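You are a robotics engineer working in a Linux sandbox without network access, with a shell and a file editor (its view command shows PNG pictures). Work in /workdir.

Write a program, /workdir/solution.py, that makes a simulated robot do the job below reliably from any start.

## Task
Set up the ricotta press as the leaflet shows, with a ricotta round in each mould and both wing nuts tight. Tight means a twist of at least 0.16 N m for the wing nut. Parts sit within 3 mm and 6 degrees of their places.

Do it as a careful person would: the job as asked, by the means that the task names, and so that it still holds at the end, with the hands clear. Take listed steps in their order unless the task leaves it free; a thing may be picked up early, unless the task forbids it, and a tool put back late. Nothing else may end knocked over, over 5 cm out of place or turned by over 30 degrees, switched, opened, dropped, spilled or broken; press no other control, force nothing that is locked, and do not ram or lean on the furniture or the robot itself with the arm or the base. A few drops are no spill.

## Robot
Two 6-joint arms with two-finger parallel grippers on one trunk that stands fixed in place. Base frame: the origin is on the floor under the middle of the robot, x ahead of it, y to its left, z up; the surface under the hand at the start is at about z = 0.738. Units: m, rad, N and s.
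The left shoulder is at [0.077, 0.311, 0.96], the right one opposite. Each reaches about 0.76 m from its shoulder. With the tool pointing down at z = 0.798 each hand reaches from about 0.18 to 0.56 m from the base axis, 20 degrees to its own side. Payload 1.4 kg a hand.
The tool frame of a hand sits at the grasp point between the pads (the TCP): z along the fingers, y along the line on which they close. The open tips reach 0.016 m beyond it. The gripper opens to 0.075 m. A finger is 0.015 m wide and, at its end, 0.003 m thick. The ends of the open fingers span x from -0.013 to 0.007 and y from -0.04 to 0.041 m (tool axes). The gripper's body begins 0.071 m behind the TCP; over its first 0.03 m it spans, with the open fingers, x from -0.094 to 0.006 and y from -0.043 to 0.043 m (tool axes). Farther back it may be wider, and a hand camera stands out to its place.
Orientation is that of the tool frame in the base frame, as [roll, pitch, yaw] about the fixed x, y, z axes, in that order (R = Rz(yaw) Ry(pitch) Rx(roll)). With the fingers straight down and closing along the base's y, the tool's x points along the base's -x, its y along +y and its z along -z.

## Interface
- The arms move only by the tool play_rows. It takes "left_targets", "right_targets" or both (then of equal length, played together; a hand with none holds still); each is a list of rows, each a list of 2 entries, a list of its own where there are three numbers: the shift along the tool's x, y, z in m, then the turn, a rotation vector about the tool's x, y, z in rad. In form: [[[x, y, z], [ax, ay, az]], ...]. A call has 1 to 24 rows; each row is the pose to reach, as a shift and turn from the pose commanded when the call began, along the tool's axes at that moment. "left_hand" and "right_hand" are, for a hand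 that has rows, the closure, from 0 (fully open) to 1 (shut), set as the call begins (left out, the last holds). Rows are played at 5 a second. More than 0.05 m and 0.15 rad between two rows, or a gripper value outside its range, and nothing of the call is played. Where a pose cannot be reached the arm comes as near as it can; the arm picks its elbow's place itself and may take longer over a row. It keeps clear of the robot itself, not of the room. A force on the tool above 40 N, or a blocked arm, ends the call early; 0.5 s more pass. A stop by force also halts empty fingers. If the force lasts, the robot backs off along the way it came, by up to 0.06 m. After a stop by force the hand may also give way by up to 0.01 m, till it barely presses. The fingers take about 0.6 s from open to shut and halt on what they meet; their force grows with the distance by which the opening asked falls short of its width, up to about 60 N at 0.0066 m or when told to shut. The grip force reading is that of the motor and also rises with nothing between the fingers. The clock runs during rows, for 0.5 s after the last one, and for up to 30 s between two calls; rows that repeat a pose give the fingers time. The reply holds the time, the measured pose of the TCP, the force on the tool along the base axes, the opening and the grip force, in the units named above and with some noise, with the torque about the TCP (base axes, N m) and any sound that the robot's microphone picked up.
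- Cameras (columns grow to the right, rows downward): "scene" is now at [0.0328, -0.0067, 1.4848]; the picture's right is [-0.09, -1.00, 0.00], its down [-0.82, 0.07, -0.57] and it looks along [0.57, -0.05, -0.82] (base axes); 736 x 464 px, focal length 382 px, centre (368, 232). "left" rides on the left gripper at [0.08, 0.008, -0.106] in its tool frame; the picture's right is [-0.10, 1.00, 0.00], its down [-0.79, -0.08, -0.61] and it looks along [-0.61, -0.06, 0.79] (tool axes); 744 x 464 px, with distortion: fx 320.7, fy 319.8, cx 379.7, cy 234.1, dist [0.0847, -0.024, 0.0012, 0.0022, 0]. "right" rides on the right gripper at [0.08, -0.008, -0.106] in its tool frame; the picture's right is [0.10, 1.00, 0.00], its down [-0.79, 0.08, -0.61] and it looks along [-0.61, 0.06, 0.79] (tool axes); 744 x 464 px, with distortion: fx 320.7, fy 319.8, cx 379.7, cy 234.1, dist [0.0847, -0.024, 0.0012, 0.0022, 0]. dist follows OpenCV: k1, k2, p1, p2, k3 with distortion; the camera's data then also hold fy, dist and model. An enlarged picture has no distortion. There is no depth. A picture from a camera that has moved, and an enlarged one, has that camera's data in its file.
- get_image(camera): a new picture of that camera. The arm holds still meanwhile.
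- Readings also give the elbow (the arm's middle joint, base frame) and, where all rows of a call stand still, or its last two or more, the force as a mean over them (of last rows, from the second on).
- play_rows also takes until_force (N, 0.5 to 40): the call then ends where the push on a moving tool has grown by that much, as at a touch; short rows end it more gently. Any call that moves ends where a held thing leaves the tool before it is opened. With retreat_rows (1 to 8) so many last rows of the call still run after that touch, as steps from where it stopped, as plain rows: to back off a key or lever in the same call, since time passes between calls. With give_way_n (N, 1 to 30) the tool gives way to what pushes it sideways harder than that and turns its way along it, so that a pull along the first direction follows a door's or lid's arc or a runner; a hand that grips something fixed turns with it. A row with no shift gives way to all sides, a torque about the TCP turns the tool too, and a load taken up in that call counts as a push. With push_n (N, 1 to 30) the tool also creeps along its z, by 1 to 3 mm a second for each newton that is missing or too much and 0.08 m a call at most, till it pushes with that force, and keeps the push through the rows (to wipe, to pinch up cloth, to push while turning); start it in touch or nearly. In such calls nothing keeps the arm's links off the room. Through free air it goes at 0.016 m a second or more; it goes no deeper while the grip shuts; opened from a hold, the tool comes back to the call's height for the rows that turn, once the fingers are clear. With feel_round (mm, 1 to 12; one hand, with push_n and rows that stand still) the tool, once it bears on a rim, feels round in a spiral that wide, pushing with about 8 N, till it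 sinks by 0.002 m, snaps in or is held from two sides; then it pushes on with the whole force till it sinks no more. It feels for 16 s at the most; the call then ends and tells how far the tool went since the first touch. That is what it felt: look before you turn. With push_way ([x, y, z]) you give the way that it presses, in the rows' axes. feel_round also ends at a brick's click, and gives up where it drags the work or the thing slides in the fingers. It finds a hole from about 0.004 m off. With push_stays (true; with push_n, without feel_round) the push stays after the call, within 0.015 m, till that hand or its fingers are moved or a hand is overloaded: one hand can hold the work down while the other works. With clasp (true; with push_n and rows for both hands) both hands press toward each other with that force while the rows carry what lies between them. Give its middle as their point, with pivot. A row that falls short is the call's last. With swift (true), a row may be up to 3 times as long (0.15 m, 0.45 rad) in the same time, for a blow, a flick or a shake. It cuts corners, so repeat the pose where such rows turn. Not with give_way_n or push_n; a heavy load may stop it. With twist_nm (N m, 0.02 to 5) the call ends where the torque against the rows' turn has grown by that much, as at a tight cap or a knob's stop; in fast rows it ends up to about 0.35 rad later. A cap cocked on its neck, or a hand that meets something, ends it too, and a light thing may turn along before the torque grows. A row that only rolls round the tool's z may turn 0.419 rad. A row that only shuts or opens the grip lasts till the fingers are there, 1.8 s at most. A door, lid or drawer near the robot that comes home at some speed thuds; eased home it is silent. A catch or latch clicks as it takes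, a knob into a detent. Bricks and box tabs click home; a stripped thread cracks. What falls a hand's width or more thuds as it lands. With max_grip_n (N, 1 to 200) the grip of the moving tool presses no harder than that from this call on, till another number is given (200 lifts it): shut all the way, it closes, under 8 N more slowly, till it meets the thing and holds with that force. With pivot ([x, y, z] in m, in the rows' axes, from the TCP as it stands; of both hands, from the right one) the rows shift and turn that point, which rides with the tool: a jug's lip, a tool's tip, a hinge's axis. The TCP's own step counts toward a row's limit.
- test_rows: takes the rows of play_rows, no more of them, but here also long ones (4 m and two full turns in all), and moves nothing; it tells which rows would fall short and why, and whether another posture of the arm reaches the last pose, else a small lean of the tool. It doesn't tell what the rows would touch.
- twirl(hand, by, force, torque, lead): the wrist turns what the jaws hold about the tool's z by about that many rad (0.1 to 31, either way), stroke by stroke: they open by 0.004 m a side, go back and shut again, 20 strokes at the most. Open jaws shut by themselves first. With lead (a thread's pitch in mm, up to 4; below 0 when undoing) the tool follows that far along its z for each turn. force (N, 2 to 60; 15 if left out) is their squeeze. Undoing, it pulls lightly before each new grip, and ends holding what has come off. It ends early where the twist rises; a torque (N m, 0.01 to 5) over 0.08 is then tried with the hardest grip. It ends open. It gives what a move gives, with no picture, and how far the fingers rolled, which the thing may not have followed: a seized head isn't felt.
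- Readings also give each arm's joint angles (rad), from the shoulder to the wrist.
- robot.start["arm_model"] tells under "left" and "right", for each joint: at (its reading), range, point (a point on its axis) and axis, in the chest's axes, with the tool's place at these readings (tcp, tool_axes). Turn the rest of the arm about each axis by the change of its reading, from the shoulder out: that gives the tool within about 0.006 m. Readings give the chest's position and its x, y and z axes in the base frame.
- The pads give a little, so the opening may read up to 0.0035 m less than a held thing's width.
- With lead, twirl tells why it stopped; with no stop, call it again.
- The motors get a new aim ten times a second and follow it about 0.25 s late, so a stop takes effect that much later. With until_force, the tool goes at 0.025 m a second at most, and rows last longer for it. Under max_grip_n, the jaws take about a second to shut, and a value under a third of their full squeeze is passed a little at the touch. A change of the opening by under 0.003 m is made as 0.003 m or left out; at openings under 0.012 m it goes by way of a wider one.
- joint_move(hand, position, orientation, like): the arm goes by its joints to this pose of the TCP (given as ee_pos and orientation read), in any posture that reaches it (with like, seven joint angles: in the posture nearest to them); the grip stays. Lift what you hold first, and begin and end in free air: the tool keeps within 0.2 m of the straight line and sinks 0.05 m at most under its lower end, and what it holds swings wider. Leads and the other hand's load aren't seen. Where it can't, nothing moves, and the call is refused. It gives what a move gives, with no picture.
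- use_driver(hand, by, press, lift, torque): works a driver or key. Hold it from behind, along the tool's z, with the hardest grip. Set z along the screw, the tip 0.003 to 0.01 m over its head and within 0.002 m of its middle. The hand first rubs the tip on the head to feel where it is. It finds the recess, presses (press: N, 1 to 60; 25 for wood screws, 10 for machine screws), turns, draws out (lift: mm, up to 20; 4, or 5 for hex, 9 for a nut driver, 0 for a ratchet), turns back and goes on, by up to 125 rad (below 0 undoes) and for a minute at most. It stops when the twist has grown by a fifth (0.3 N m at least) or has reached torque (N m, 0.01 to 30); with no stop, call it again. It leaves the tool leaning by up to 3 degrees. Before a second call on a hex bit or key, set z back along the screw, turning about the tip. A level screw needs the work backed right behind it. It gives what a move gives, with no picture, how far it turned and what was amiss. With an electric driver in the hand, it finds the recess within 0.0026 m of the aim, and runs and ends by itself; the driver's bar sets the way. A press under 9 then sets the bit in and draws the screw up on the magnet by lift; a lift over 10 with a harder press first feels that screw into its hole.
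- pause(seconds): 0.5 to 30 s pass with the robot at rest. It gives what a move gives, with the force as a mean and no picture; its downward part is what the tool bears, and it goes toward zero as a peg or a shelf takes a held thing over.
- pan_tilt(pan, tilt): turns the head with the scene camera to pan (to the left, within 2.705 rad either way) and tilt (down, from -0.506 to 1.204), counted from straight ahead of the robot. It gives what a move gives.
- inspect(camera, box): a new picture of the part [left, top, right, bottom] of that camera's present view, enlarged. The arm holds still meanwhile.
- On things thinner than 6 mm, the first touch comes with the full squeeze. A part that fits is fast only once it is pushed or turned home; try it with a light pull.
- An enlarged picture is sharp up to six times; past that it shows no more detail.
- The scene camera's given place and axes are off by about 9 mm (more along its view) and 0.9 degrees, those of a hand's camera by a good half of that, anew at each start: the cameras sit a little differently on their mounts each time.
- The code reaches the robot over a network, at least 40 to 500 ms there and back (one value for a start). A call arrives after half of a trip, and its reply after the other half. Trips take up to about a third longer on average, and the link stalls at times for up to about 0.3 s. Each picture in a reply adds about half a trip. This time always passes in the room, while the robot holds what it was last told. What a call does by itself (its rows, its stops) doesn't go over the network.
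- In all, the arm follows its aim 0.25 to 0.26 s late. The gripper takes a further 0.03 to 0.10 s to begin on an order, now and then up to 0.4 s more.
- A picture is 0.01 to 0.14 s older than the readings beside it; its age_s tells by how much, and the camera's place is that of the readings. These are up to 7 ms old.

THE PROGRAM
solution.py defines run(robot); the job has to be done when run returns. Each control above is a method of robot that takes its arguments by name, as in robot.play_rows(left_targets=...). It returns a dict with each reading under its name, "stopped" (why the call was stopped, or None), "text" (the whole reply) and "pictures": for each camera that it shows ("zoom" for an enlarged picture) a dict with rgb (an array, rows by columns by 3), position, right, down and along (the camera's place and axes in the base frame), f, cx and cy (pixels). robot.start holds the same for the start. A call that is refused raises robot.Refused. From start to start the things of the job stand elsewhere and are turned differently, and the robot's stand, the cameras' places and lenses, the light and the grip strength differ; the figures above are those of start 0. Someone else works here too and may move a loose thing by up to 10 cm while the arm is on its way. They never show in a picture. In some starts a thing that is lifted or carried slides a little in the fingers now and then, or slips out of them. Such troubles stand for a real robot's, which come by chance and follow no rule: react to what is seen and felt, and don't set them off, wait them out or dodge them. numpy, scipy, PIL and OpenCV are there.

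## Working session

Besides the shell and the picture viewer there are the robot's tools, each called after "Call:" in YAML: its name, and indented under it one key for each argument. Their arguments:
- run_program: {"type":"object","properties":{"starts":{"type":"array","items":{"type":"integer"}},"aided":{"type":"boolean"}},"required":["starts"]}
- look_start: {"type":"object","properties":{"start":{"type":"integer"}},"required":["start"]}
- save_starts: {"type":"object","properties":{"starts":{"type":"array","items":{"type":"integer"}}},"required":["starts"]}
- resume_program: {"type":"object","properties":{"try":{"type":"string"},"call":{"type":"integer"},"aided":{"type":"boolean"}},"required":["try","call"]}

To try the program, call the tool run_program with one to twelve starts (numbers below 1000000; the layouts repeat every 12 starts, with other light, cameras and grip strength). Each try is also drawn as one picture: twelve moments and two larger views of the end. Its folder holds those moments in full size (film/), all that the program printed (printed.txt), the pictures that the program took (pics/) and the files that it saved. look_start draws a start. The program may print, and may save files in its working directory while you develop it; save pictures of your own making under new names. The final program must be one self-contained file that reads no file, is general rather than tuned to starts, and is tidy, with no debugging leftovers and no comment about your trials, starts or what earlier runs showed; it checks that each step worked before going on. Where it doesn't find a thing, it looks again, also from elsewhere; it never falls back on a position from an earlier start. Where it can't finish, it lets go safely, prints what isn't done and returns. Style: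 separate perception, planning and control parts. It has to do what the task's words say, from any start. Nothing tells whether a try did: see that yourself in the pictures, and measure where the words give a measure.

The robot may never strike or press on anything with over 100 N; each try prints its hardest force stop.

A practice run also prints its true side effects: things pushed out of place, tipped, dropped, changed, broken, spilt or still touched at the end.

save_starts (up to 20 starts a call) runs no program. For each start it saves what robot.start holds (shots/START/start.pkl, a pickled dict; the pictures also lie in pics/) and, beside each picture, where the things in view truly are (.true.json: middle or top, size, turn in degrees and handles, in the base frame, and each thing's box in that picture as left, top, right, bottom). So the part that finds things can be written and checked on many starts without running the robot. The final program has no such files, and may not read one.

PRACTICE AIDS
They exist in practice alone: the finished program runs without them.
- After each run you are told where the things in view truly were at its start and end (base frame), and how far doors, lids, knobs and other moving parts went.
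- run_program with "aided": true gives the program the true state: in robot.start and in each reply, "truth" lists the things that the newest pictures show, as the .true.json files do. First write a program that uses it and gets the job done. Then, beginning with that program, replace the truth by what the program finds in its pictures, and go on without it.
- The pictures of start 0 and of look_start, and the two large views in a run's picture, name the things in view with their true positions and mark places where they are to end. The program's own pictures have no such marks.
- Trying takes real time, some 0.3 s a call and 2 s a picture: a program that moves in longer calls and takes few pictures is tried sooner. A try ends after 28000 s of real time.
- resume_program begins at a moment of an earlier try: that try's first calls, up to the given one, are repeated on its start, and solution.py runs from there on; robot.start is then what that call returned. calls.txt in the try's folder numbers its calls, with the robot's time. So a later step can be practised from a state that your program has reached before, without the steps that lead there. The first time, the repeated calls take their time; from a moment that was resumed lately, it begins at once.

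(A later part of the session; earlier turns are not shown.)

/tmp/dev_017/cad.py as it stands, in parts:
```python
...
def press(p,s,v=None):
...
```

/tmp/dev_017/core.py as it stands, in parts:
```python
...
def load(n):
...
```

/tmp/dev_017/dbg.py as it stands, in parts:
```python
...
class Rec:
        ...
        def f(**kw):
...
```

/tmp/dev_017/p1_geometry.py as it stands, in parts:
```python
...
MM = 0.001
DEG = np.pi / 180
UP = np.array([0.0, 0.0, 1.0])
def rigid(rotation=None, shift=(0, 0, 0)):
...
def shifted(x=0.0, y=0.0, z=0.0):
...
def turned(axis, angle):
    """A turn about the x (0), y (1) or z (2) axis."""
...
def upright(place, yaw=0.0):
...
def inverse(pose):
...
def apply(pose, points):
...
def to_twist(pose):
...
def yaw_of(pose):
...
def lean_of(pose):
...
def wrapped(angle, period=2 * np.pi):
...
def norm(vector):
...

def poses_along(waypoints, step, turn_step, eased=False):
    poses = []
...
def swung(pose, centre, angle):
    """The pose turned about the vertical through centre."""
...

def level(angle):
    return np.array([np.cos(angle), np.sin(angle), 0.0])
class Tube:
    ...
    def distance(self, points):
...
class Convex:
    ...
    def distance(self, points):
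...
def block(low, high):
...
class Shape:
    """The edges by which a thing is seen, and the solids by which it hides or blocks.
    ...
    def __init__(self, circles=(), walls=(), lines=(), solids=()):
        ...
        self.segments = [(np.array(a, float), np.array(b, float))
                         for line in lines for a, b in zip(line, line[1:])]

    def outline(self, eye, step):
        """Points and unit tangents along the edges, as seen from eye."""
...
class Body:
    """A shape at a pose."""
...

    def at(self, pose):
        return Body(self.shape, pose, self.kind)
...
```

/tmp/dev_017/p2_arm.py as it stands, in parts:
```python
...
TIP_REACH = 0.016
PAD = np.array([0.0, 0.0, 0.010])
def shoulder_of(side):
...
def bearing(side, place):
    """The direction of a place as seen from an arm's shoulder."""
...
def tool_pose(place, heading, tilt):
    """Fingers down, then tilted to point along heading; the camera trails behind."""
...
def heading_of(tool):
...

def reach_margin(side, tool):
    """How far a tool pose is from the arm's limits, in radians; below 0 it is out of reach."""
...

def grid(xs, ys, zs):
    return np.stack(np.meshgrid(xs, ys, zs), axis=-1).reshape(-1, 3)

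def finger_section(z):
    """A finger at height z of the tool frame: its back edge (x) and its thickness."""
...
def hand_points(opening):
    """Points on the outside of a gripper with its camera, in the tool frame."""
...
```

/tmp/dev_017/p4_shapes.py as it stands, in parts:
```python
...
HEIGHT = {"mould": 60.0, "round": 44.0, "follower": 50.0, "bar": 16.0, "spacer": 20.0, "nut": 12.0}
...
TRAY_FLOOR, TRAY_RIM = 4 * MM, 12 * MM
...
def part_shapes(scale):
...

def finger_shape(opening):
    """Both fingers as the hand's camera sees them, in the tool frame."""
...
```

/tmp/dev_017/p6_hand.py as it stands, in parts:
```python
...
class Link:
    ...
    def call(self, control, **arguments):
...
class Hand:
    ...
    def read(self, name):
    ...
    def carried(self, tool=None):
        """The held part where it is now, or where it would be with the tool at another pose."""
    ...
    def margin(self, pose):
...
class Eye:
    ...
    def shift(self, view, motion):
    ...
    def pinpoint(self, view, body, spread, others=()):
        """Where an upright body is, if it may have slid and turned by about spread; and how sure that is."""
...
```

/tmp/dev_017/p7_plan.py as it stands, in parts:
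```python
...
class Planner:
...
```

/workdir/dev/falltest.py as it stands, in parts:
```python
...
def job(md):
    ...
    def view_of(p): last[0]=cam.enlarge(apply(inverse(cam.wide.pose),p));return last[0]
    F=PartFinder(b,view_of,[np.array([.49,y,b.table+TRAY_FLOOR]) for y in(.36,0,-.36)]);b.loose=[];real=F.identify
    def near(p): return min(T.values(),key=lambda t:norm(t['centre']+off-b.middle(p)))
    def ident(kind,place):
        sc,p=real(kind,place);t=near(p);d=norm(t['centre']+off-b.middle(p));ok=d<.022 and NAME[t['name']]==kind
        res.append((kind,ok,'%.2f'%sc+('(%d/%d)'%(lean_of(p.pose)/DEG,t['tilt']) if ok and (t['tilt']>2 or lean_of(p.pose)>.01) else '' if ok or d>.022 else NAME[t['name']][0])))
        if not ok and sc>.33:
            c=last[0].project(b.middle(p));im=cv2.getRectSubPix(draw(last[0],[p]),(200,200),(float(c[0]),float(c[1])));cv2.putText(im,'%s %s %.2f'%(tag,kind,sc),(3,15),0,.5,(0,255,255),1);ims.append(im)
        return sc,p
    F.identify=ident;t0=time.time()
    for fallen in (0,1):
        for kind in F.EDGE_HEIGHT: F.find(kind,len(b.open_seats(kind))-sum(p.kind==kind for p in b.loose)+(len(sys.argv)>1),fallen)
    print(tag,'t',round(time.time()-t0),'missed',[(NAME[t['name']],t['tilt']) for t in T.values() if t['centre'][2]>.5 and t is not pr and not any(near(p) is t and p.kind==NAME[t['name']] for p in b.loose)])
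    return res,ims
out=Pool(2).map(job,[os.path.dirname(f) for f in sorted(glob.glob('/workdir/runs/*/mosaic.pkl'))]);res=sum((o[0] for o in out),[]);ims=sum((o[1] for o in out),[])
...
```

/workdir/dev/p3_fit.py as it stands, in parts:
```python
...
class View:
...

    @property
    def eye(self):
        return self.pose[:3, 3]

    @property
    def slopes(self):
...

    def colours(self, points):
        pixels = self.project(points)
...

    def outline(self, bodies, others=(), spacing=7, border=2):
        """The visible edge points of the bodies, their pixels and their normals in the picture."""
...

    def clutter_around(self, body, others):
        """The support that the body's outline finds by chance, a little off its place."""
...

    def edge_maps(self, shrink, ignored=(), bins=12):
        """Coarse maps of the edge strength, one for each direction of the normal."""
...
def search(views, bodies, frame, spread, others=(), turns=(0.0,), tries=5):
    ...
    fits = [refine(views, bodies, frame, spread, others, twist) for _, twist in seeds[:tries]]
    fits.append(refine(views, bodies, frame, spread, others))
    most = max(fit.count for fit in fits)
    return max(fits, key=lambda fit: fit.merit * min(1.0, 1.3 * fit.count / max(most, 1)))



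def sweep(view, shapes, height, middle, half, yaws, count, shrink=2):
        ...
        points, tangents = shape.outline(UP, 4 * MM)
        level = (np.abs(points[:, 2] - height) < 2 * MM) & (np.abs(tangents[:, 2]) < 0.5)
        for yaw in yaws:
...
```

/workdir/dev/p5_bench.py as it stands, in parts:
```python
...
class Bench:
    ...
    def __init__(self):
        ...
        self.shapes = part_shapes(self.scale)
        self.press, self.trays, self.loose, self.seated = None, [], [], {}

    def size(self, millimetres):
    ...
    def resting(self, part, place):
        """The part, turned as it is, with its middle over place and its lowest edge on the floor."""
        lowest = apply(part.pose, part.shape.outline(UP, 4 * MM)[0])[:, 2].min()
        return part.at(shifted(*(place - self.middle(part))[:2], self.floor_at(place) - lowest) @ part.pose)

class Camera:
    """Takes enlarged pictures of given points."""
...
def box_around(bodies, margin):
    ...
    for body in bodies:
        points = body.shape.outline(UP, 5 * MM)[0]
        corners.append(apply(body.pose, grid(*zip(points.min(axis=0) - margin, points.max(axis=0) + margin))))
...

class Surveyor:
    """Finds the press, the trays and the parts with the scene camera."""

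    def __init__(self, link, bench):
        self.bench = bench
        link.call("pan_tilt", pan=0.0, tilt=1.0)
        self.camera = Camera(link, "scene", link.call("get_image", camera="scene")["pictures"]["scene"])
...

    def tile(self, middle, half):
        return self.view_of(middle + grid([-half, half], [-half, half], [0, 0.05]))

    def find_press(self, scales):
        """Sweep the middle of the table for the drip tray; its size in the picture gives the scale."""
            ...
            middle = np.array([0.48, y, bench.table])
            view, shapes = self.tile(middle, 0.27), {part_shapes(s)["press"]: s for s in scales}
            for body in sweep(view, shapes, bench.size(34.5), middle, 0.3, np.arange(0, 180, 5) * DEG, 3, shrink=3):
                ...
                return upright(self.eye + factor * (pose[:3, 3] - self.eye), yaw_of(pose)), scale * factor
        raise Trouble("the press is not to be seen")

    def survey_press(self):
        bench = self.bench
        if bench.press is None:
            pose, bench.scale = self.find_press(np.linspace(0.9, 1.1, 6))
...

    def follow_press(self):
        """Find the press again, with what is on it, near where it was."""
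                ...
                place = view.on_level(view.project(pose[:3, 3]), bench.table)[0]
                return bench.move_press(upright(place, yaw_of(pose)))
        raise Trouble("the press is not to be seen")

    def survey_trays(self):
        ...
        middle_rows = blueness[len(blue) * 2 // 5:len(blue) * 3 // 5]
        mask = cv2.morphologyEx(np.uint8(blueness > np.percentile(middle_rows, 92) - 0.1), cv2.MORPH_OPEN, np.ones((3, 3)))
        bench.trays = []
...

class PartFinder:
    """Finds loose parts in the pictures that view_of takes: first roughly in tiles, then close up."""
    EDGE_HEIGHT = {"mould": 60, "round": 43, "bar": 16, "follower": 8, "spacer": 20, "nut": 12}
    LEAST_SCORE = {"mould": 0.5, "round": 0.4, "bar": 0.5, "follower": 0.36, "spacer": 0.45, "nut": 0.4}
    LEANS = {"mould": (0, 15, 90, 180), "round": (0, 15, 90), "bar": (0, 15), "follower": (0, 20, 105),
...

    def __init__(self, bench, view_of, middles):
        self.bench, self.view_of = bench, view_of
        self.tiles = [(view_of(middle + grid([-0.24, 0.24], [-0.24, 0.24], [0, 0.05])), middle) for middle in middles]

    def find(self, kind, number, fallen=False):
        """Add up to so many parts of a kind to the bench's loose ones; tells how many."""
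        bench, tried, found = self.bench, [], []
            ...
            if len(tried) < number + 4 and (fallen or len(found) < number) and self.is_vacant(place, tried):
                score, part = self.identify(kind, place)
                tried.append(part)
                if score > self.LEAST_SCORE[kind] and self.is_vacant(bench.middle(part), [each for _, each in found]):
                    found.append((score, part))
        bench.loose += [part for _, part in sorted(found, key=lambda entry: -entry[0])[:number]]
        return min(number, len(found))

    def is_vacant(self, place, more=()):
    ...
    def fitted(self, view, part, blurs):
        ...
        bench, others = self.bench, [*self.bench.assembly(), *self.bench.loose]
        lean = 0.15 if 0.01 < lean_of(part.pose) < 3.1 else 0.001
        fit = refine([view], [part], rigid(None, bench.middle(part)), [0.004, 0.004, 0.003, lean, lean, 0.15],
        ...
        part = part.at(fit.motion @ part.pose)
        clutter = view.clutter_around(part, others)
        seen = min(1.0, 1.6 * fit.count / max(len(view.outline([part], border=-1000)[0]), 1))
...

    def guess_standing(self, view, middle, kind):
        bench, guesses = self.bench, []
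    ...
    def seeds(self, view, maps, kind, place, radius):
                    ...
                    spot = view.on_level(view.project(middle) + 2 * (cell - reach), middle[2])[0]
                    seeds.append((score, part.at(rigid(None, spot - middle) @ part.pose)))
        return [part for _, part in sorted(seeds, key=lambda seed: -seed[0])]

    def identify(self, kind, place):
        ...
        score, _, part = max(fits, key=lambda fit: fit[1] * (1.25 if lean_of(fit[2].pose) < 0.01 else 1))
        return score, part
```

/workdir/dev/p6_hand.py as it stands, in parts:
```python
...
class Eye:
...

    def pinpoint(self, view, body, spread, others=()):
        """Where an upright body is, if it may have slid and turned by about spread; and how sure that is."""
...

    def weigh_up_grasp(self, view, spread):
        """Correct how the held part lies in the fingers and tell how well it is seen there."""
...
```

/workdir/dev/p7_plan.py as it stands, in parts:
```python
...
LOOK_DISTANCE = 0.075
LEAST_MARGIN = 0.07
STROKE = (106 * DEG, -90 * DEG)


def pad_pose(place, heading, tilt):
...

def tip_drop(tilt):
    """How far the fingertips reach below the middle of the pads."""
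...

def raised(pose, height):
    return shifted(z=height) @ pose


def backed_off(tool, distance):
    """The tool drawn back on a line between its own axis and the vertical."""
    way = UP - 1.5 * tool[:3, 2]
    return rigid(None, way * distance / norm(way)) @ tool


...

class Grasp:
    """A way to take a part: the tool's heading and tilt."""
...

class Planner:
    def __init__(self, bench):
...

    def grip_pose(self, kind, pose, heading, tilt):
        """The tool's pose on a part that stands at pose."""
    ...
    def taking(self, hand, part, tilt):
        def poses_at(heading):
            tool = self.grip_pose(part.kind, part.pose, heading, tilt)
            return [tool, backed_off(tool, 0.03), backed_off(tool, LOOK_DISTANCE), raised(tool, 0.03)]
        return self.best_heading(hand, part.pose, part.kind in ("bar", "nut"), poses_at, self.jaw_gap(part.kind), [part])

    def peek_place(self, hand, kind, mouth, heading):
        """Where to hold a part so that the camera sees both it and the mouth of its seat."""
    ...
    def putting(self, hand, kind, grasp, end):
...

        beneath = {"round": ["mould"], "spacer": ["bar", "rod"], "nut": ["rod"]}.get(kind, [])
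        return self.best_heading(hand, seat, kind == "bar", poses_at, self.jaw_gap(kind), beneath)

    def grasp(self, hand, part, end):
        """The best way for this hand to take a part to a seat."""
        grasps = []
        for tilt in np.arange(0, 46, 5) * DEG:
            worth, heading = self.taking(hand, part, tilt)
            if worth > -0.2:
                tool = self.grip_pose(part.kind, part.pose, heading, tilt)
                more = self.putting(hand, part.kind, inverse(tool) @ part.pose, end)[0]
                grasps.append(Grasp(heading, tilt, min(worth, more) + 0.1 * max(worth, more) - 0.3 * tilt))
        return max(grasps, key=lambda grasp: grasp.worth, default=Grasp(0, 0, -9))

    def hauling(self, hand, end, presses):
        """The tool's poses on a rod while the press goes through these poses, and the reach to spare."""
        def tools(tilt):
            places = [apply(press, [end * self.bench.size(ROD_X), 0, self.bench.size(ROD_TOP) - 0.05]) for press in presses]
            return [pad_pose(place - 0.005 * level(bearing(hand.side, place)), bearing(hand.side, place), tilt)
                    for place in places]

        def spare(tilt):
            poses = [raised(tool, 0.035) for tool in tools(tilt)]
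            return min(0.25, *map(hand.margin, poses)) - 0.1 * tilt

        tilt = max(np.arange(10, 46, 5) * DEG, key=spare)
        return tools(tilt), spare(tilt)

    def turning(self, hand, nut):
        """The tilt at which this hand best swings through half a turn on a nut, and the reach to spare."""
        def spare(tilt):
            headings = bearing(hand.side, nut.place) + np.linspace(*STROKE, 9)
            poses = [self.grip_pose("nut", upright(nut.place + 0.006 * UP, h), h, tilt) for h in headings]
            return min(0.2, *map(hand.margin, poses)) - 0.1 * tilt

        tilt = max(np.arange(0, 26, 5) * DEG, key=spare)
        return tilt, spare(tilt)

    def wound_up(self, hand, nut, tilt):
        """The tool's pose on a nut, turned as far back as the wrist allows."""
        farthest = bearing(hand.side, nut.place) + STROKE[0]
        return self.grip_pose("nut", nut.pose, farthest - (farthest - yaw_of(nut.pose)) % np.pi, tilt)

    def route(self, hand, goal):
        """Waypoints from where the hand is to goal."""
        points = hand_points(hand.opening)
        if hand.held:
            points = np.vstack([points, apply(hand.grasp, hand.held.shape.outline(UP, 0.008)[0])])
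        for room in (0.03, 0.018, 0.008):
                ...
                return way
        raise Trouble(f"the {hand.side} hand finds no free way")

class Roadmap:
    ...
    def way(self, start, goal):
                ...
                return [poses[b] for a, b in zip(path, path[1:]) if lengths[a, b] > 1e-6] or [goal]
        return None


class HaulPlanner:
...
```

View /tmp/s.png

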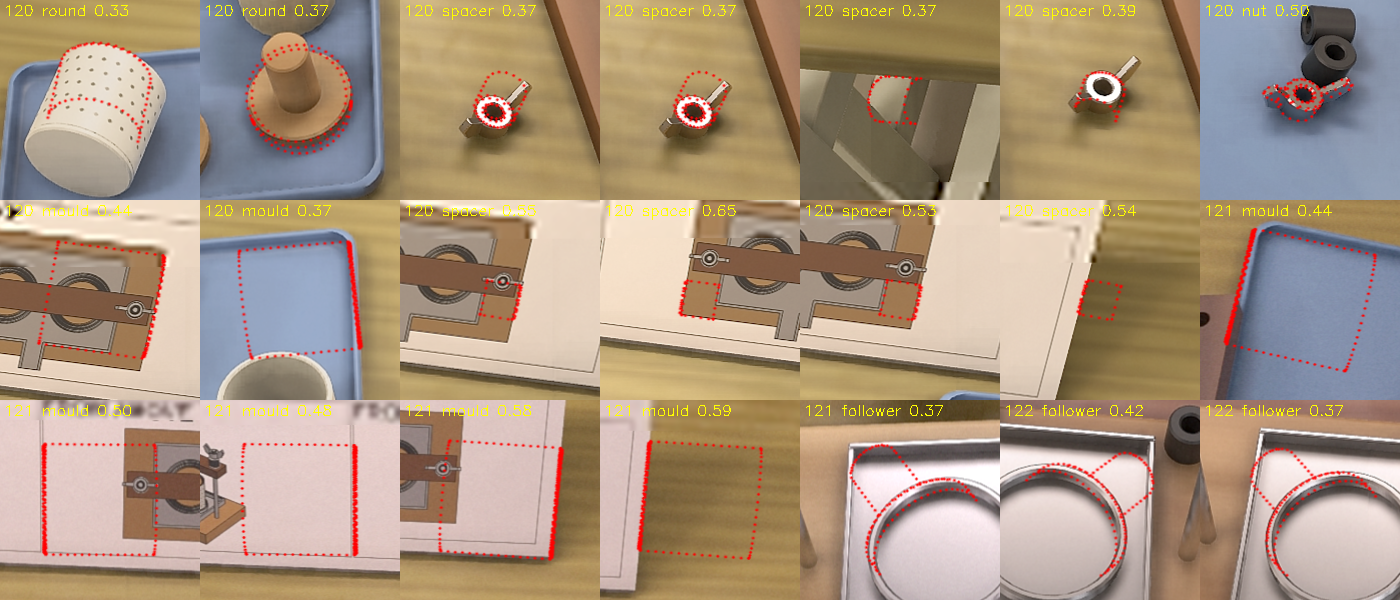

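```bash
cd /workdir; python3 - <<'E'
import sys;sys.path.insert(0,'/workdir/dev')
from dbg import *
for d in ('019_start120','021_start122'):
  M=[View(p) for p in pickle.load(open('runs/%s/mosaic.pkl'%d,'rb'))];w=M[-1]
  r=[]
  for v in M[:-1]:
    x,y=(w.centre-v.centre*w.focal/v.focal).round().astype(int);r.append((v.rgb.reshape(-1,3).mean(0)/w.rgb[y:y+93,x:x+147].reshape(-1,3).mean(0)).round(2).tolist())
  print(r)
E
python3 - <<'E'
p='/workdir/dev/p3_fit.py';s=open(p).read()
a=s.index('    def clutter_around');b=s.index('    def edge_maps')
s=s[:a]+'''    def support_for(self, body, others):
        """How much better than by chance the body's outline lies on edges: on all its sides, and in sum."""
        _, pixels, normals = self.outline([body], others, 3)
        if len(pixels) < 0.4 * len(self.outline([body], spacing=3, border=-1000)[0]):
            return 0.0, -np.inf
        once = np.unique(np.round(pixels / 3), axis=0, return_index=True)[1]
        pixels, normals = pixels[once], normals[once]
        shifts = np.array([[0, 0], [7, 7], [7, -7], [-7, 7], [-7, -7]])
        offsets, strengths = self.edges_across((pixels + shifts[:, None]).reshape(-1, 2), np.tile(normals, (5, 1)), 3)
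        support = (strengths * np.exp(-0.25 * offsets ** 2)).max(axis=1).reshape(5, -1)
        support = support[0] - 0.5 * support[1:].mean(axis=0)
        order = np.argsort(np.arctan2(*(pixels - pixels.mean(axis=0)).T))
        sides = np.sort([side.mean() for side in np.array_split(support[order], 8)])
        return float(np.average(sides, weights=np.arange(8, 0, -1))), float(np.sum(support - 0.25))

    def colour_of(self, body):
        """The logarithm of the colour within the body's outline."""
        mask = np.zeros(self.rgb.shape[:2], np.uint8)
        cv2.fillConvexPoly(mask, cv2.convexHull(self.outline([body], border=-1000)[1].astype(np.int32)), 1)
        return np.log(np.median(self.rgb[mask > 0], axis=0) + 10) if mask.any() else np.zeros(3)

'''+s[b:]
a=s.index('    def colours(');b=s.index('    def outline')
s=s[:a]+s[b:]
open(p,'w').write(s)
p='/workdir/dev/p5_bench.py';s=open(p).read()
a=s.index('        clutter = view.clutter');b=s.index('    def guess_standing')
s=s[:a]+'''        score, evidence = view.support_for(part, others)
        if part.kind in self.colours:
            score -= 0.6 * max(norm(view.colour_of(part) - self.colours[part.kind]) - 0.45, 0)
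        middle = bench.middle(part)
        place = view.on_level(view.project(middle), bench.middle(bench.resting(part, middle))[2])[0]
        return score, evidence, bench.resting(part, place)

'''+s[b:]
s=s.replace('''    def __init__(self, bench, view_of, middles):
        self.bench, self.view_of = bench, view_of''','''    def __init__(self, bench, view_of, middles, colours):
        self.bench, self.view_of, self.colours = bench, view_of, colours''')
s=s.replace('''        return score, part
''','''        return score, part, view.colour_of(part)
''').replace('''                score, part = self.identify(kind, place)
''','''                score, part, colour = self.identify(kind, place)
''').replace('''                    found.append((score, part))
        bench.loose +=''','''                    found.append((score, part))
                    self.colours.setdefault(kind, colour)
        bench.loose +=''')
s=s.replace('''"mould": 0.5, "round": 0.4, "bar": 0.5, "follower": 0.36, "spacer": 0.45, "nut": 0.4}''','''"mould": 0.36, "round": 0.36, "bar": 0.36, "follower": 0.3, "spacer": 0.36, "nut": 0.3}''')
open(p,'w').write(s)
p='/workdir/dev/falltest.py';s=open(p).read()
s=s.replace('for y in(.36,0,-.36)]);','for y in(.36,0,-.36)],{});').replace('sc,p=real(kind,place);','sc,p,col=real(kind,place);').replace('return sc,p\n','return sc,p,col\n').replace("'%.2f'%sc+","'%.2f'%sc+'[%.1f]'%norm(col-F.colours.get(kind,col))+").replace('sc>.33','sc>.28').replace("if not ok and sc>","if (not ok or abs(lean_of(p.pose)/DEG-t['tilt'])%180>20) and sc>").replace("print(tag,'t'","print(tag,flush=True,*['t'").replace("for p in b.loose)])\n","for p in b.loose)]])\n")
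open(p,'w').write(s)
E
OMP_NUM_THREADS=1 python3 dev/falltest.py
```

```text
[[0.95, 0.95, 0.94], [1.02, 1.02, 1.02], [1.01, 1.01, 1.01], [1.0, 1.01, 1.01], [1.02, 1.02, 1.02], [1.01, 1.01, 1.01], [0.87, 0.86, 0.84], [1.01, 1.01, 1.01]]
[[0.98, 0.98, 0.98], [0.99, 0.99, 0.99], [1.01, 1.01, 1.01], [1.03, 1.03, 1.03], [0.98, 0.98, 0.98], [0.99, 0.99, 0.98], [1.0, 1.0, 0.99], [1.03, 1.03, 1.03]]
120 t 31 missed [('mould', 90), ('spacer', 0), ('nut', 0)]
121 t 33 missed [('nut', 90)]
122 t 23 missed []
123 t 26 missed []
124 t 29 missed [('nut', 59)]
mould TRUE 0.73[0.0](88/90) 0.60[0.0] 0.57[0.0] 0.56[0.0] 0.49[0.1] 0.49[0.0] 0.46[0.0](88/90) 0.44[0.6](90/90) 0.43[0.6](89/90) 0.25[0.9](88/90) 0.24[0.9](88/90)
mould false 0.31[0.4] 0.30[0.4] 0.27[0.3] 0.25[0.8] 0.20[0.3]r 0.18[0.3] 0.15[0.4] 0.15[0.2] 0.13[0.3] 0.13[0.3] 0.09[0.1] 0.08[0.5] 0.05[0.2] 0.00[0.7]
round TRUE 0.70[0.1] 0.69[0.0] 0.68[0.0] 0.67[0.0] 0.61[0.0] 0.61[0.0] 0.60[0.1] 0.55[0.1](90/90) 0.54[0.1](89/90) 0.53[0.1]
round false -0.14[1.1]f -0.07[1.0]f
follower TRUE 0.59[0.0] 0.55[0.1] 0.52[0.0] 0.51[0.2](1/0) 0.50[0.0] 0.49[0.1](94/94) 0.33[0.0](19/26) 0.32[0.0](107/114)
follower false 0.27[0.3] 0.25[0.3] 0.23[0.3] 0.22[0.3] 0.21[0.4] 0.21[0.3] 0.20[0.0] 0.17[1.2]r 0.17[0.0] 0.16[0.2] 0.15[0.3] 0.15[0.2] 0.15[0.0] 0.14[0.6]
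bar TRUE 0.67[0.0](0/180) 0.67[0.0] 0.66[0.0](3/5) 0.64[0.0] 0.63[0.0](22/158)
bar false 
spacer TRUE 0.64[0.0] 0.62[0.0] 0.57[0.0] 0.56[0.4](89/90) 0.54[0.1] 0.53[0.3] 0.46[0.0](0/90) 0.45[0.0](0/90) 0.45[0.0](0/90) 0.44[0.0](0/90) 0.44[0.0](0/90) 0.44[0.0](0/90) 0.43[0.0](0/90) 0.42[0.0](60/90)
spacer false 0.74[0.1] 0.37[0.5] 0.32[0.0] 0.27[0.2] 0.25[0.0]n 0.24[0.0]n 0.24[0.0] 0.15[0.4] 0.09[0.6] 0.01[0.8]n -0.72[2.2] -0.65[2.0]n -0.65[2.0]n -0.63[2.0]n
nut TRUE 0.50[0.0] 0.49[0.0] 0.46[0.0] 0.44[0.1] 0.44[0.0] 0.38[0.0] 0.34[0.0] 0.16[0.1](31/59) -0.05[0.8](26/90) -0.04[0.8](26/90)
nut false 0.29[0.7]s 0.27[0.7]s 0.22[0.2] 0.21[0.1] 0.19[0.0] 0.18[0.1] 0.17[0.0] 0.16[0.4] 0.16[0.2] 0.16[0.2] 0.14[0.5] 0.14[0.4] 0.14[0.1] 0.12[0.6]
```

View /tmp/s.png

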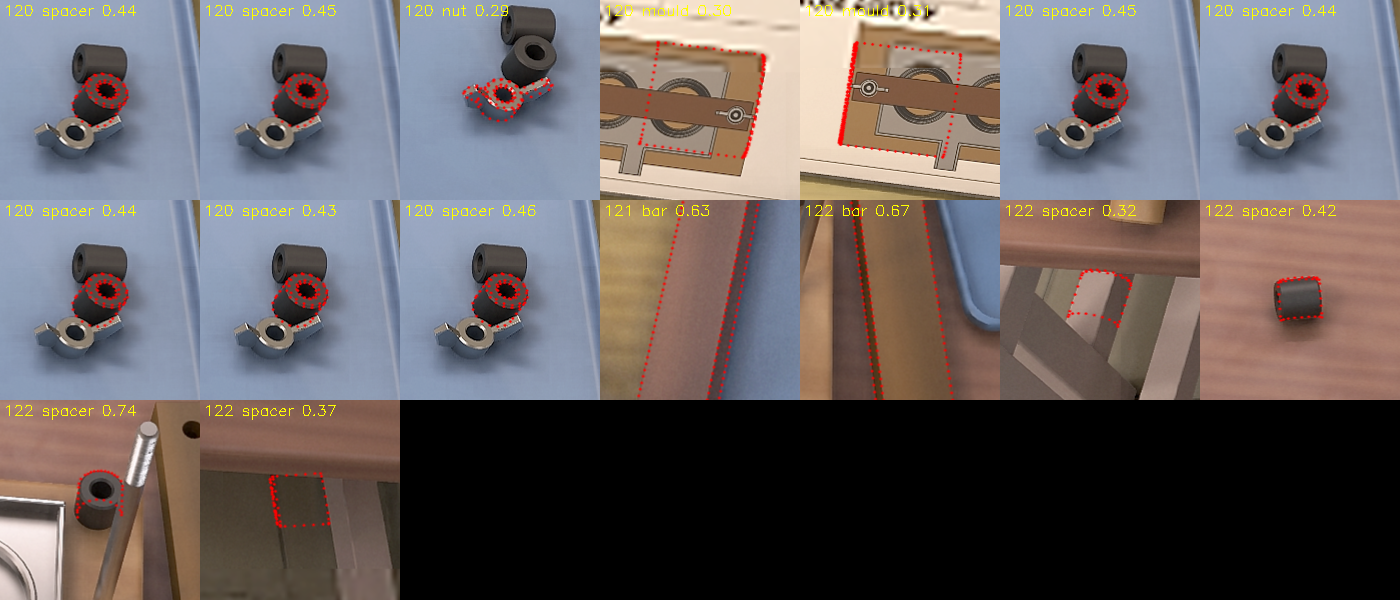

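```bash
cd /workdir; cat > /tmp/t.py <<'E'
import sys;sys.path.insert(0,'/workdir/dev')
from dbg import *
import glob
log=load('017_start115')
for i in range(300,460):
    for t in log[i][2].get('truth',[]) if log[i][0]=='inspect' else []:
        if t['name']=='press base' and i>395: print(i,t['centre'],t['yaw'],end='; ')
print()
for d in sorted(glob.glob('runs/017*')):
    F=pickle.load(open(d+'/fits.pkl','rb'))
    print(d[-3:],' '.join('%d'%(f['fit'].score*100)+('*' if f['fit'].cost>6 else '') for f in F if f['who']=='locate' and f['bodies'][0].kind=='press'))
E
python3 /tmp/t.py
```

```text
407 [0.319, -0.095, 0.825] 82.0; 408 [0.319, -0.095, 0.825] 82.0; 413 [0.319, -0.095, 0.825] 82.0; 415 [0.319, -0.095, 0.825] 82.0; 422 [0.319, -0.095, 0.825] 82.0; 426 [0.319, -0.095, 0.825] 82.0; 428 [0.319, -0.095, 0.825] 82.0; 449 [0.319, -0.095, 0.825] 82.0; 450 [0.319, -0.095, 0.825] 82.0; 454 [0.319, -0.095, 0.825] 82.0; 455 [0.319, -0.095, 0.825] 82.0; 456 [0.319, -0.095, 0.825] 82.0; 457 [0.319, -0.095, 0.825] 82.0; 458 [0.319, -0.095, 0.825] 82.0; 
108 58 72 62 64 59 60 57 50 54 60 61 59 57 51 57 58 58 53 59 60 56 54 50 58 55* 66 53 60* 54 57 59* 61 53 57 46 56 57 52
109 48 60 65 56 58 53 48 54 55 47 51 49 45 50 55 61 56 54 48 49 47 52 50 69* 69 59 47 47 46 59* 50 48 50 46 49 44 55
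110 50 53 57 58 48 47 47 54 59 51 55 56 60 62 52 53 48 56 54 61 51 58 49 56 54 50 51 54 73 66 63 57 60 58 70 63 51 59 54 59 58 57
111 56 55 57 50 55 55 53 53 56 52 54 54 55 55 61 63 51 56 56 57 51 52 38
112 52 65 50 51 60 52 55 59 50 49 52 48 54 52 53 50
113 50 61 59 59 55 61 59 56 53 45 52 58 51 57 53 60 53 54 48 52 57 58 60 72 69 54 59 53 56 59 56 56 54 49 49 51 53 52
114 52 60 54 54 58 56 50 54 52 53 53 55 55 54 49 49 49 43 52 55 51 52 51 55 52 52 43 52 55 55 54 55 57 69* 65 67 60 56 58 65 61 49 59 64 54 57 51
115 73 58 70 59 52 57 58 63 63 62 63 57 59 64 59 61 61 61 57 64 61 61 60 56 58 62 63 47 51 55 54 55 54 53 55 54 53 51
116 57 55 56 49 54 61* 50 55 53 52 50 55 44 54 52 54 52 54 48 52 49 53 44
117 47 44 57 54 56 55 55 58 58 52 51 55 51 53 54 51 51 58 56 52 49 48 47 51 50
118 57 57 61 59 52 46* 49 49 54 54 55 60 51 57 55 57 48 58 46 56 52 54 54 55 53 53 55 54 53 55 53 54 54 59 67 63 57 57 54 56 62 61 54 54 53 52 56 58
119 57 61 60
```

```bash
cd /workdir; cat > dev/ed.py <<'E'
class F:
    def __init__(s,n): s.p='/workdir/dev/'+n;s.s=open(s.p).read()
    def __enter__(s): return s
    def __exit__(s,e,*a):
        if not e: open(s.p,'w').write(s.s)
    def rep(s,a,b,n=1):
        assert s.s.count(a)>=1 and (n==0 or s.s.count(a)==n),(s.s.count(a),a);s.s=s.s.replace(a,b)
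    def cut(s,a,b,new=''):
        i=s.s.index(a);j=s.s.index(b,i+1) if b else len(s.s);s.s=s.s[:i]+new+s.s[j:]
E
cd dev; python3 - <<'E'
from ed import F
with F('p1_geometry.py') as f:
    f.rep('''def poses_along(''','''def wagged(pose, centre, drop):
    """One slow wag to both sides about the vertical through centre, while sinking by drop."""
    return [shifted(z=-drop * share) @ swung(pose, centre, 1.6 * DEG * np.sin(2 * np.pi * share))
            for share in np.arange(1, 13) / 12]


def poses_along(''')
    f.rep('''def level(angle):''','''def raised(pose, height):
    return shifted(z=height) @ pose


def grid(xs, ys, zs):
    return np.stack(np.meshgrid(xs, ys, zs), axis=-1).reshape(-1, 3)


def level(angle):''')
    f.rep('''for a, b in zip(line, line[1:])]
''','''for a, b in zip(line, line[1:])]
        self.points = self.outline(UP, 6 * MM)[0]
''')
    f.rep('''    def at(self, pose):''','''    @property
    def points(self):
        return apply(self.pose, self.shape.points)

    def at(self, pose):''')
with F('p2_arm.py') as f:
    f.cut('def grid(','def finger_section')
    f.rep('''def reach_margin(''','''def tilt_of(tool):
    return np.arctan2(-tool[2, 0], -tool[2, 2])


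def reach_margin(''')
with F('p3_fit.py') as f:
    f.rep('''    fits.append(refine(views, bodies, frame, spread, others))
''','''    fits += [refine(views, bodies, frame, spread, others, blurs=wider + (6, 3, 1.5, 1)) for wider in ((), (15, 10))]
''')
    f.rep('''    return max(fits, key=lambda fit: fit.merit * min(1.0, 1.3 * fit.count / max(most, 1)))


''','''
    def merit(fit):
        return fit.merit * min(1.0, 1.3 * fit.count / max(most, 1))

    best = max(fits, key=merit)
    twist = to_twist(inverse(frame) @ best.motion @ frame)
    return max(best, refine(views, bodies, frame, spread, others, twist, (10, 6, 3, 1.5, 1)), key=merit)

''')
    f.rep("        level = (np.abs(points[:, 2] - height)","        flat = (np.abs(points[:, 2] - height)")
    f.rep("[level]","[flat]",2)
with F('p5_bench.py') as f:
    f.rep("self.press, self.trays, self.loose, self.seated = None, [], [], {}","self.press, self.trays, self.loose, self.seated = None, [], [], {}\n        self.free_spots = []")
    f.cut("        lowest = apply(part.pose, part.shape.outline","class Camera",'''        drop = part.points[:, 2].min() - self.floor_at(place)
        return part.at(shifted(*(place - self.middle(part))[:2], -drop) @ part.pose)

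    def landed(self, part, view):
        """The part moved along the line of sight to where it rests on the press, a tray or the table."""
        middle = self.middle(part)
        for floor in self.table + np.array([self.size(SEAT_Z["mould"]), TRAY_FLOOR, 0]):
            place = view.on_level(view.project(middle), floor + middle[2] - part.points[:, 2].min())[0]
            if self.floor_at(place) > floor - MM:
                break
        return self.resting(part, place)

    def is_on_press(self, part):
        return self.floor_at(self.middle(part)) > self.table + TRAY_RIM

    def missing(self, kind):
        return len(self.open_seats(kind)) - sum(part.kind == kind for part in self.loose)


''')
    f.rep("points = body.shape.outline(UP, 5 * MM)[0]","points = body.shape.points")
    f.rep('''    """Finds the press, the trays and the parts with the scene camera."""''','''    """Finds the press and the trays with the scene camera."""''')
    f.rep('''    def __init__(self, link, bench):
        self.bench = bench
        link.call("pan_tilt", pan=0.0, tilt=1.0)''','''    def __init__(self, link, bench, pan, tilt):
        self.bench = bench
        link.call("pan_tilt", pan=pan, tilt=tilt)''')
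    f.cut("    def tile(self","    def find_press")
    f.rep("self.tile(middle, 0.27)","self.view_of(tile(middle, 0.27))")
    f.rep("class Surveyor:",'''def tile(middle, half):
    return middle + grid([-half, half], [-half, half], [0, 0.05])


class Surveyor:''')
    f.rep("view_of(middle + grid([-0.24, 0.24], [-0.24, 0.24], [0, 0.05]))","view_of(tile(middle, 0.24))")
    f.rep('''        raise Trouble("the press is not to be seen")

    def survey_press''','''        return None

    def survey_press''')
    f.cut("        if bench.press is None:","    def follow_press",'''        found = not bench.seated and self.find_press([bench.scale] if bench.press else np.linspace(0.9, 1.1, 6))
        if found:
            pose, scale = found
            if not bench.press:
                bench.scale, bench.shapes = scale, part_shapes(scale)
            bench.press = bench.body("press", pose)
        elif not (bench.press and self.follow_press()):
            raise Trouble("the press is not to be seen")

''')
    f.rep('''                return bench.move_press(upright(place, yaw_of(pose)))
        raise Trouble("the press is not to be seen")''','''                bench.move_press(upright(place, yaw_of(pose)))
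                return True
        return False''')
    f.cut("        mask = cv2.morphologyEx(","class PartFinder",'''        mask = np.uint8(blueness > np.percentile(middle_rows, 92) - 0.1)
        mask = cv2.morphologyEx(mask, cv2.MORPH_OPEN, np.ones((3, 3)))
        bench.trays, beside = [], np.ones_like(mask)
        for contour in cv2.findContours(mask, cv2.RETR_EXTERNAL, cv2.CHAIN_APPROX_SIMPLE)[0]:
            box = cv2.boxPoints(cv2.minAreaRect(contour))
            corners = top.on_level(box, middle[2])
            long, wide = sorted((corners[1] - corners[0], corners[2] - corners[1]), key=norm, reverse=True)
            if 0.2 < norm(long) < 0.45 and 0.09 < norm(wide) < 0.3:
                pose = upright([*corners.mean(axis=0)[:2], bench.table], np.arctan2(long[1], long[0]))
                bench.trays.append(Body(tray_shape(norm(long) / 2, norm(wide) / 2), pose, "tray"))
                cv2.fillConvexPoly(beside, box.astype(np.int32), 0)
        bench.free_spots = self.find_free_spots(top, mask > beside, beside)

    @staticmethod
    def find_free_spots(top, bare_tray, beside):
        """Places in the view from above with nothing but bare tray, or bare table near a tray, around them."""
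        def inset(mask):
            return cv2.distanceTransform(np.uint8(mask), cv2.DIST_L2, 3) / top.focal

        away = inset(beside)
        around = (away > 0.01) & (away < 0.06)
        if not around.any():
            return []
        colour = np.log(cv2.blur(top.rgb.astype(np.float32), (5, 5)) + 10)
        table = np.linalg.norm(colour - np.median(colour[around], axis=0), axis=2) < 0.45
        free = (inset(table & (away > 0)) > 0.045) & (away < 0.1) | (inset(bare_tray) > 0.036)
        return top.on_level(10 * np.argwhere(free[::10, ::10])[:, ::-1], top.eye[2] - 1)


''')
    f.rep('''"mould": 0.36, "round": 0.36, "bar": 0.36, "follower": 0.3, "spacer": 0.36, "nut": 0.3}''','''"mould": 0.36, "round": 0.36, "bar": 0.4, "follower": 0.3, "spacer": 0.39, "nut": 0.28}''')
    f.rep("lean = 0.15 if 0.01 < lean_of(part.pose) < 3.1 else 0.001","lean = 1e-4 + 0.03 * np.sin(lean_of(part.pose)) + 0.24 * abs(np.sin(2 * lean_of(part.pose)))")
    f.rep("if part.kind in self.colours:",'if part.kind in self.colours and part.kind != "nut":')
    f.cut("        middle = bench.middle(part)\n        place = view.on_level","    def guess_standing","        return score, evidence, bench.landed(part, view)\n\n")
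    f.rep("seeds.append((score, part.at(rigid(None, spot - middle) @ part.pose)))","seeds.append((score, part.at(rigid(None, spot - middle) @ part.pose)))")
    f.rep("return [part for _, part in sorted(seeds, key=lambda seed: -seed[0])]","return [bench.landed(part, view) for _, part in sorted(seeds, key=lambda seed: -seed[0])]")
    f.rep("bench's loose ones; tells how many.","bench's loose ones.")
    f.rep("        return min(number, len(found))\n","")
with F('p3_fit.py') as f:
    f.rep("np.median(self.rgb[mask > 0], axis=0)","np.percentile(self.rgb[mask > 0], 75, axis=0)")
with F('p4_shapes.py') as f:
    f.rep('def finger_shape(','''def tray_shape(x, y):
    """A tray of this half length and half width: its floor, then its rim."""
    rims = [block([-x, at, 0], [x, at + 0.008, TRAY_RIM]) for at in (-y, y - 0.008)]
    rims += [block([at, -y, 0], [at + 0.008, y, TRAY_RIM]) for at in (-x, x - 0.008)]
    return Shape(solids=[block([-x, -y, 0], [x, y, TRAY_FLOOR]), *rims])


def finger_shape(''')
with F('p6_hand.py') as f:
    f.cut("    def pinpoint(","    def weigh_up_grasp",'''    def pinpoint(self, view, body, spread, others=(), lean=0.004):
        """Where a body is that may have slid and turned by about spread and tipped by lean; and how well it fits."""
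        turn = spread / 0.03 if body.kind == "bar" else spread / 0.01 if body.kind == "nut" else lean
        others = [*others, *([self.hand.carried()] if self.hand.held else [])]
        fit = search([view], [body], rigid(None, body.points.mean(axis=0)),
                     [spread, spread, 0.6 * MM + 0.03 * lean, lean, lean, turn], others)
        return fit.motion @ body.pose, fit.score

    def find_again(self, view, part):
        """Correct the pose of a loose part, which need not stand straight; tells whether it is there."""
        others = [body for body in [*self.bench.assembly(), *self.bench.loose] if body is not part]
        pose, score = self.pinpoint(view, part, 0.005, others, lean=0.12)
        if lean_of(part.pose) < 8 * DEG:
            straight, as_good = self.pinpoint(view, part.at(upright(part.place, yaw_of(part.pose))), 0.005, others)
            if as_good > score - 0.08 or lean_of(pose) < 4 * DEG:
                pose, score = upright(straight[:3, 3], yaw_of(straight)), as_good
        if score > 0.35:
            part.pose = pose
        return score > 0.35

    def centre_on(self, rod):
        """Correct the hand's place so that the top of this rod appears exactly where it is seen."""
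        view = self.view_of(box_around([rod], 0.012))
        pose, score = self.pinpoint(view, rod, 1.2 * MM, self.bench.seated.values())
        if score > 0.45:
            self.shift(view, rigid(None, rod.place - pose[:3, 3]))

    def judge_seat(self, part):
        """Whether a part, given at its seat, is "seated", "askew" or "absent"; its pose is corrected."""
        view = self.view_of(box_around([part, part.at(raised(part.pose, 0.015))], 0.01))
        others = [body for body in self.bench.assembly() if body is not part]
        turn = {"nut": 0.1, "bar": 0.006}.get(part.kind, 1e-4)
        turns = np.arange(0, 180, 15) * DEG if part.kind == "nut" else [0]
        fits = []
        for guess in (part.at(part.pose @ turned(2, angle)) for angle in turns):
            fit = refine([view], [guess], guess.pose, [0.5 * MM, 0.5 * MM, 0.1 * MM, 0.001, 0.001, turn], others)
            fits.append((fit.score, fit.motion @ guess.pose))
        score, pose = max(fits, key=lambda entry: entry[0])
        part.pose = upright([*pose[:2, 3], part.place[2]], yaw_of(pose))
        free = search([view], [part], part.pose, [0.003, 0.003, 0.005, 0.08, 0.08, 3 * turn], others)
        loose = part.at(free.motion @ part.pose)
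        if free.score > score + 0.06 and np.abs(loose.points - part.points).max() > 0.0065:
            part.pose = loose.pose
            return "askew" if view.support_for(part, others)[0] > 0.3 else "absent"
        return "seated" if max(view.support_for(each, others)[0] for each in (part, loose)) > 0.2 else "absent"

''')
with F('p3_fit.py') as f:
    f.rep('''        if len(pixels) < 0.4 * len(self.outline([body], spacing=3, border=-1000)[0]):''','''        if len(pixels) < max(30, least_seen * len(self.outline([body], spacing=3, border=-1000)[0])):''')
    f.rep("def support_for(self, body, others):","def support_for(self, body, others, least_seen=0.0):")
with F('p5_bench.py') as f:
    f.rep("view.support_for(part, others)","view.support_for(part, others, 0.4)")
with F('p7_plan.py') as f:
    f.cut("def raised(","def backed_off")
    f.cut("def tip_drop(","def backed_off",'''def lowest_tip(tool, opening):
    return apply(tool, grid([-0.005, 0.007], [-opening / 2, opening / 2], [TIP_REACH]))[:, 2].min()


''')
    f.cut("class Grasp:","class Planner",'''def best_of(options):
    """The option, a tuple that begins with its worth, that is worth most."""
    return max(options, key=lambda option: option[0], default=(-9.0, None))


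''')
    f.cut("    def grip_pose(","    def peek_place",'''    def grip_pose(self, part, spin, tilt):
        """The tool's pose on a part: turned by spin about the part's axis and tilted against it."""
        place = (self.bench.size(HEIGHT[part.kind]) - GRIP_DEPTH[part.kind] * MM) * UP
        if part.kind == "bar":
            place = place - self.bench.size(BAR_GRIP_X) * level(spin)
        tool = part.pose @ pad_pose(place, spin, tilt)
        dip = part.points[:, 2].min() + 3 * MM - lowest_tip(tool, self.jaw_gap(part.kind))
        return raised(tool, np.clip(dip, 0, 5 * MM))

    def clearance(self, tools, points, ignored=(), floor=True):
        """For each tool pose, the least distance from these points of the hand to anything else.

        Without floor, the points may come as low as the table and graze a tray's rim.
        """
        tools = np.asarray(tools)
        points = (points @ tools[:, :3, :3].transpose(0, 2, 1) + tools[:, None, :3, 3]).reshape(-1, 3)
        gaps = (points[:, 2] - self.bench.table) * (1 if floor else 6)
        for body in self.bench.everything():
            if body not in ignored and body.kind not in ignored:
                top = body.place[2] + (0.03 if body.kind in ("rod", "tray") else 0.08)
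                near = (points[:, 2] < top + 0.03) & (np.abs(points[:, :2] - body.place[:2]).max(axis=1) < (
                    0.22 if body.kind in ("press", "bar", "tray") else 0.11))
                if near.any():
                    extra = 0.01 if body.kind in ("tray", "press") and not floor else 0
                    gaps[near] = np.minimum(gaps[near], body.distance(points[near]) + extra)
        return gaps.reshape(len(tools), -1).min(axis=1)

    def comfort(self, hand, tools, opening, ignored=()):
        """From 0 (just feasible) to 1: how much room and reach the hand has at these poses."""
        if tools[0][2, 2] > -np.cos(STEEPEST):
            return -9.0
        reach = min((hand.margin(tool) - LEAST_MARGIN) / 0.2 for tool in tools)
        if reach < 0:
            return reach - 1
        points = hand_points(opening)
        tips = points[:, 2] > -0.02
        room = min(self.clearance(tools, points[tips], ignored, floor=False).min(),
                   self.clearance(tools, points[~tips], ignored).min())
        aside = wrapped(heading_of(tools[0]) - bearing(hand.side, tools[0][:3, 3]))
        return min(reach, (room - 0.003) / 0.012, 1.0) - 0.1 * abs(aside) - abs(tools[0][2, 1])

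    def taking(self, hand, part, tilt):
        """How well and at which pose the tool grips a part with this tilt against its axis."""
        options = []
        for spin in np.arange(0, 360, 180 if part.kind in ("bar", "nut") else 15) * DEG:
            tool = self.grip_pose(part, spin, tilt)
            tools = [tool, backed_off(tool, 0.03), backed_off(tool, LOOK_DISTANCE), raised(tool, 0.03)]
            options.append((self.comfort(hand, tools, self.jaw_gap(part.kind), [part]), tool))
        return best_of(options)

''')
    f.cut("\n        def poses_at(heading):\n            places","    def hauling",'''        beneath = {"round": ["mould"], "spacer": ["bar", "rod"], "nut": ["rod"]}.get(kind, [])
        headings = bearing(hand.side, mouth) + np.arange(-90, 91, 15) * DEG
        options = []
        for heading in yaw_of(seat) + np.array([0, np.pi]) if kind == "bar" else headings:
            places = (lowest, mouth + 0.01 * UP, self.peek_place(hand, kind, mouth, heading))
            tools = [holding(grasp, place, heading) for place in places]
            options.append((self.comfort(hand, tools, self.jaw_gap(kind), beneath), heading))
        return best_of(options)

    def fetching(self, hand, part, end):
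        """How well this hand takes a part to a seat, and the tool's pose on the part for that."""
        options = []
        for tilt in np.arange(0, 46, 5) * DEG:
            worth, tool = self.taking(hand, part, tilt)
            if worth > FEASIBLE:
                more = self.putting(hand, part.kind, inverse(tool) @ part.pose, end)[0]
                options.append((min(worth, more) + 0.1 * max(worth, more) - 0.3 * tilt, tool))
        return best_of(options)

    def righting(self, hand, part):
        """The same for taking a part to set it down again, as nearly upright as can be."""
        options = []
        for tilt in np.arange(-180, 180, 5) * DEG:
            worth, tool = self.taking(hand, part, tilt)
            if worth > FEASIBLE:
                lean = abs(tilt - np.clip(tilt, -20 * DEG, 40 * DEG))
                options.append((3 + min(worth, 0.5) - 0.5 * lean - (lean > 35 * DEG), tool))
        return best_of(options)

    def setting_down(self, hand):
        """The tool's pose that has the held part on a free spot, so that it stands or can be righted from there."""
        wanted, options = tilt_of(inverse(hand.grasp)), []
        spots = sorted(self.bench.free_spots, key=lambda spot: norm(spot - shoulder_of(hand.side)))[:60]
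        for tilt in {np.clip(wanted, low * DEG, high * DEG) for low, high in ((-28, 48), (-18, 38))}:
            lean = abs(wanted - tilt)
            for spot in spots:
                for heading in bearing(hand.side, spot) + np.arange(-100, 101, 20) * DEG:
                    part = self.bench.resting(hand.carried(tool_pose(spot, heading, tilt)), spot)
                    tool = part.pose @ inverse(hand.grasp)
                    tools = [raised(tool, 0.004), raised(tool, 0.03), backed_off(tool, LOOK_DISTANCE)]
                    if wanted - tilt > 30 * DEG:
                        again = pad_pose(apply(tool, PAD), heading, -22 * DEG)
                        tools += [again, backed_off(again, LOOK_DISTANCE)]
                    room = self.clearance([raised(part.pose, 0.006)], part.shape.points)[0]
                    if room > 0.005:
                        options.append((self.comfort(hand, tools, self.jaw_gap(part.kind)) - 2 * lean, lean, tool))
        options = [(worth, tool) for worth, lean, tool in options if worth + 2 * lean > FEASIBLE]
        if not options:
            raise Trouble(f"there is no room to set the {hand.held.kind} down")
        return best_of(options)[1]

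    def viewing(self, hand, kind, end):
        """How well and from which pose this hand's camera looks into a seat."""
        part = self.bench.body(kind, upright(self.bench.mouth(kind, end), yaw_of(self.bench.press.pose)))
        worth, tool = best_of(self.taking(hand, part, tilt) for tilt in np.array([10, 25, 40]) * DEG)
        return worth, backed_off(tool, 0.045)

''')
    f.rep('''            poses = [self.grip_pose("nut", upright(nut.place + 0.006 * UP, h), h, tilt) for h in headings]''','''            poses = [self.grip_pose(nut.at(upright(nut.place + 0.006 * UP)), heading, tilt) for heading in headings]''')
    f.rep('''        return self.grip_pose("nut", nut.pose, farthest - (farthest - yaw_of(nut.pose)) % np.pi, tilt)''','''        return self.grip_pose(nut, np.pi * ((farthest - yaw_of(nut.pose)) // np.pi), tilt)''')
    f.rep("apply(hand.grasp, hand.held.shape.outline(UP, 0.008)[0])","apply(hand.grasp, hand.held.shape.points)")
    f.rep('''"""Waypoints from where the hand is to goal."""''','''"""Waypoints from where the hand is to goal; None if there is no free way."""''')
    f.rep('''        raise Trouble(f"the {hand.side} hand finds no free way")''','''        return None''')
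    f.rep("LEAST_MARGIN = 0.07\n","LEAST_MARGIN = 0.07\nSTEEPEST = 52 * DEG\nFEASIBLE = -0.45\n")
E
```

```text
(no output)
```

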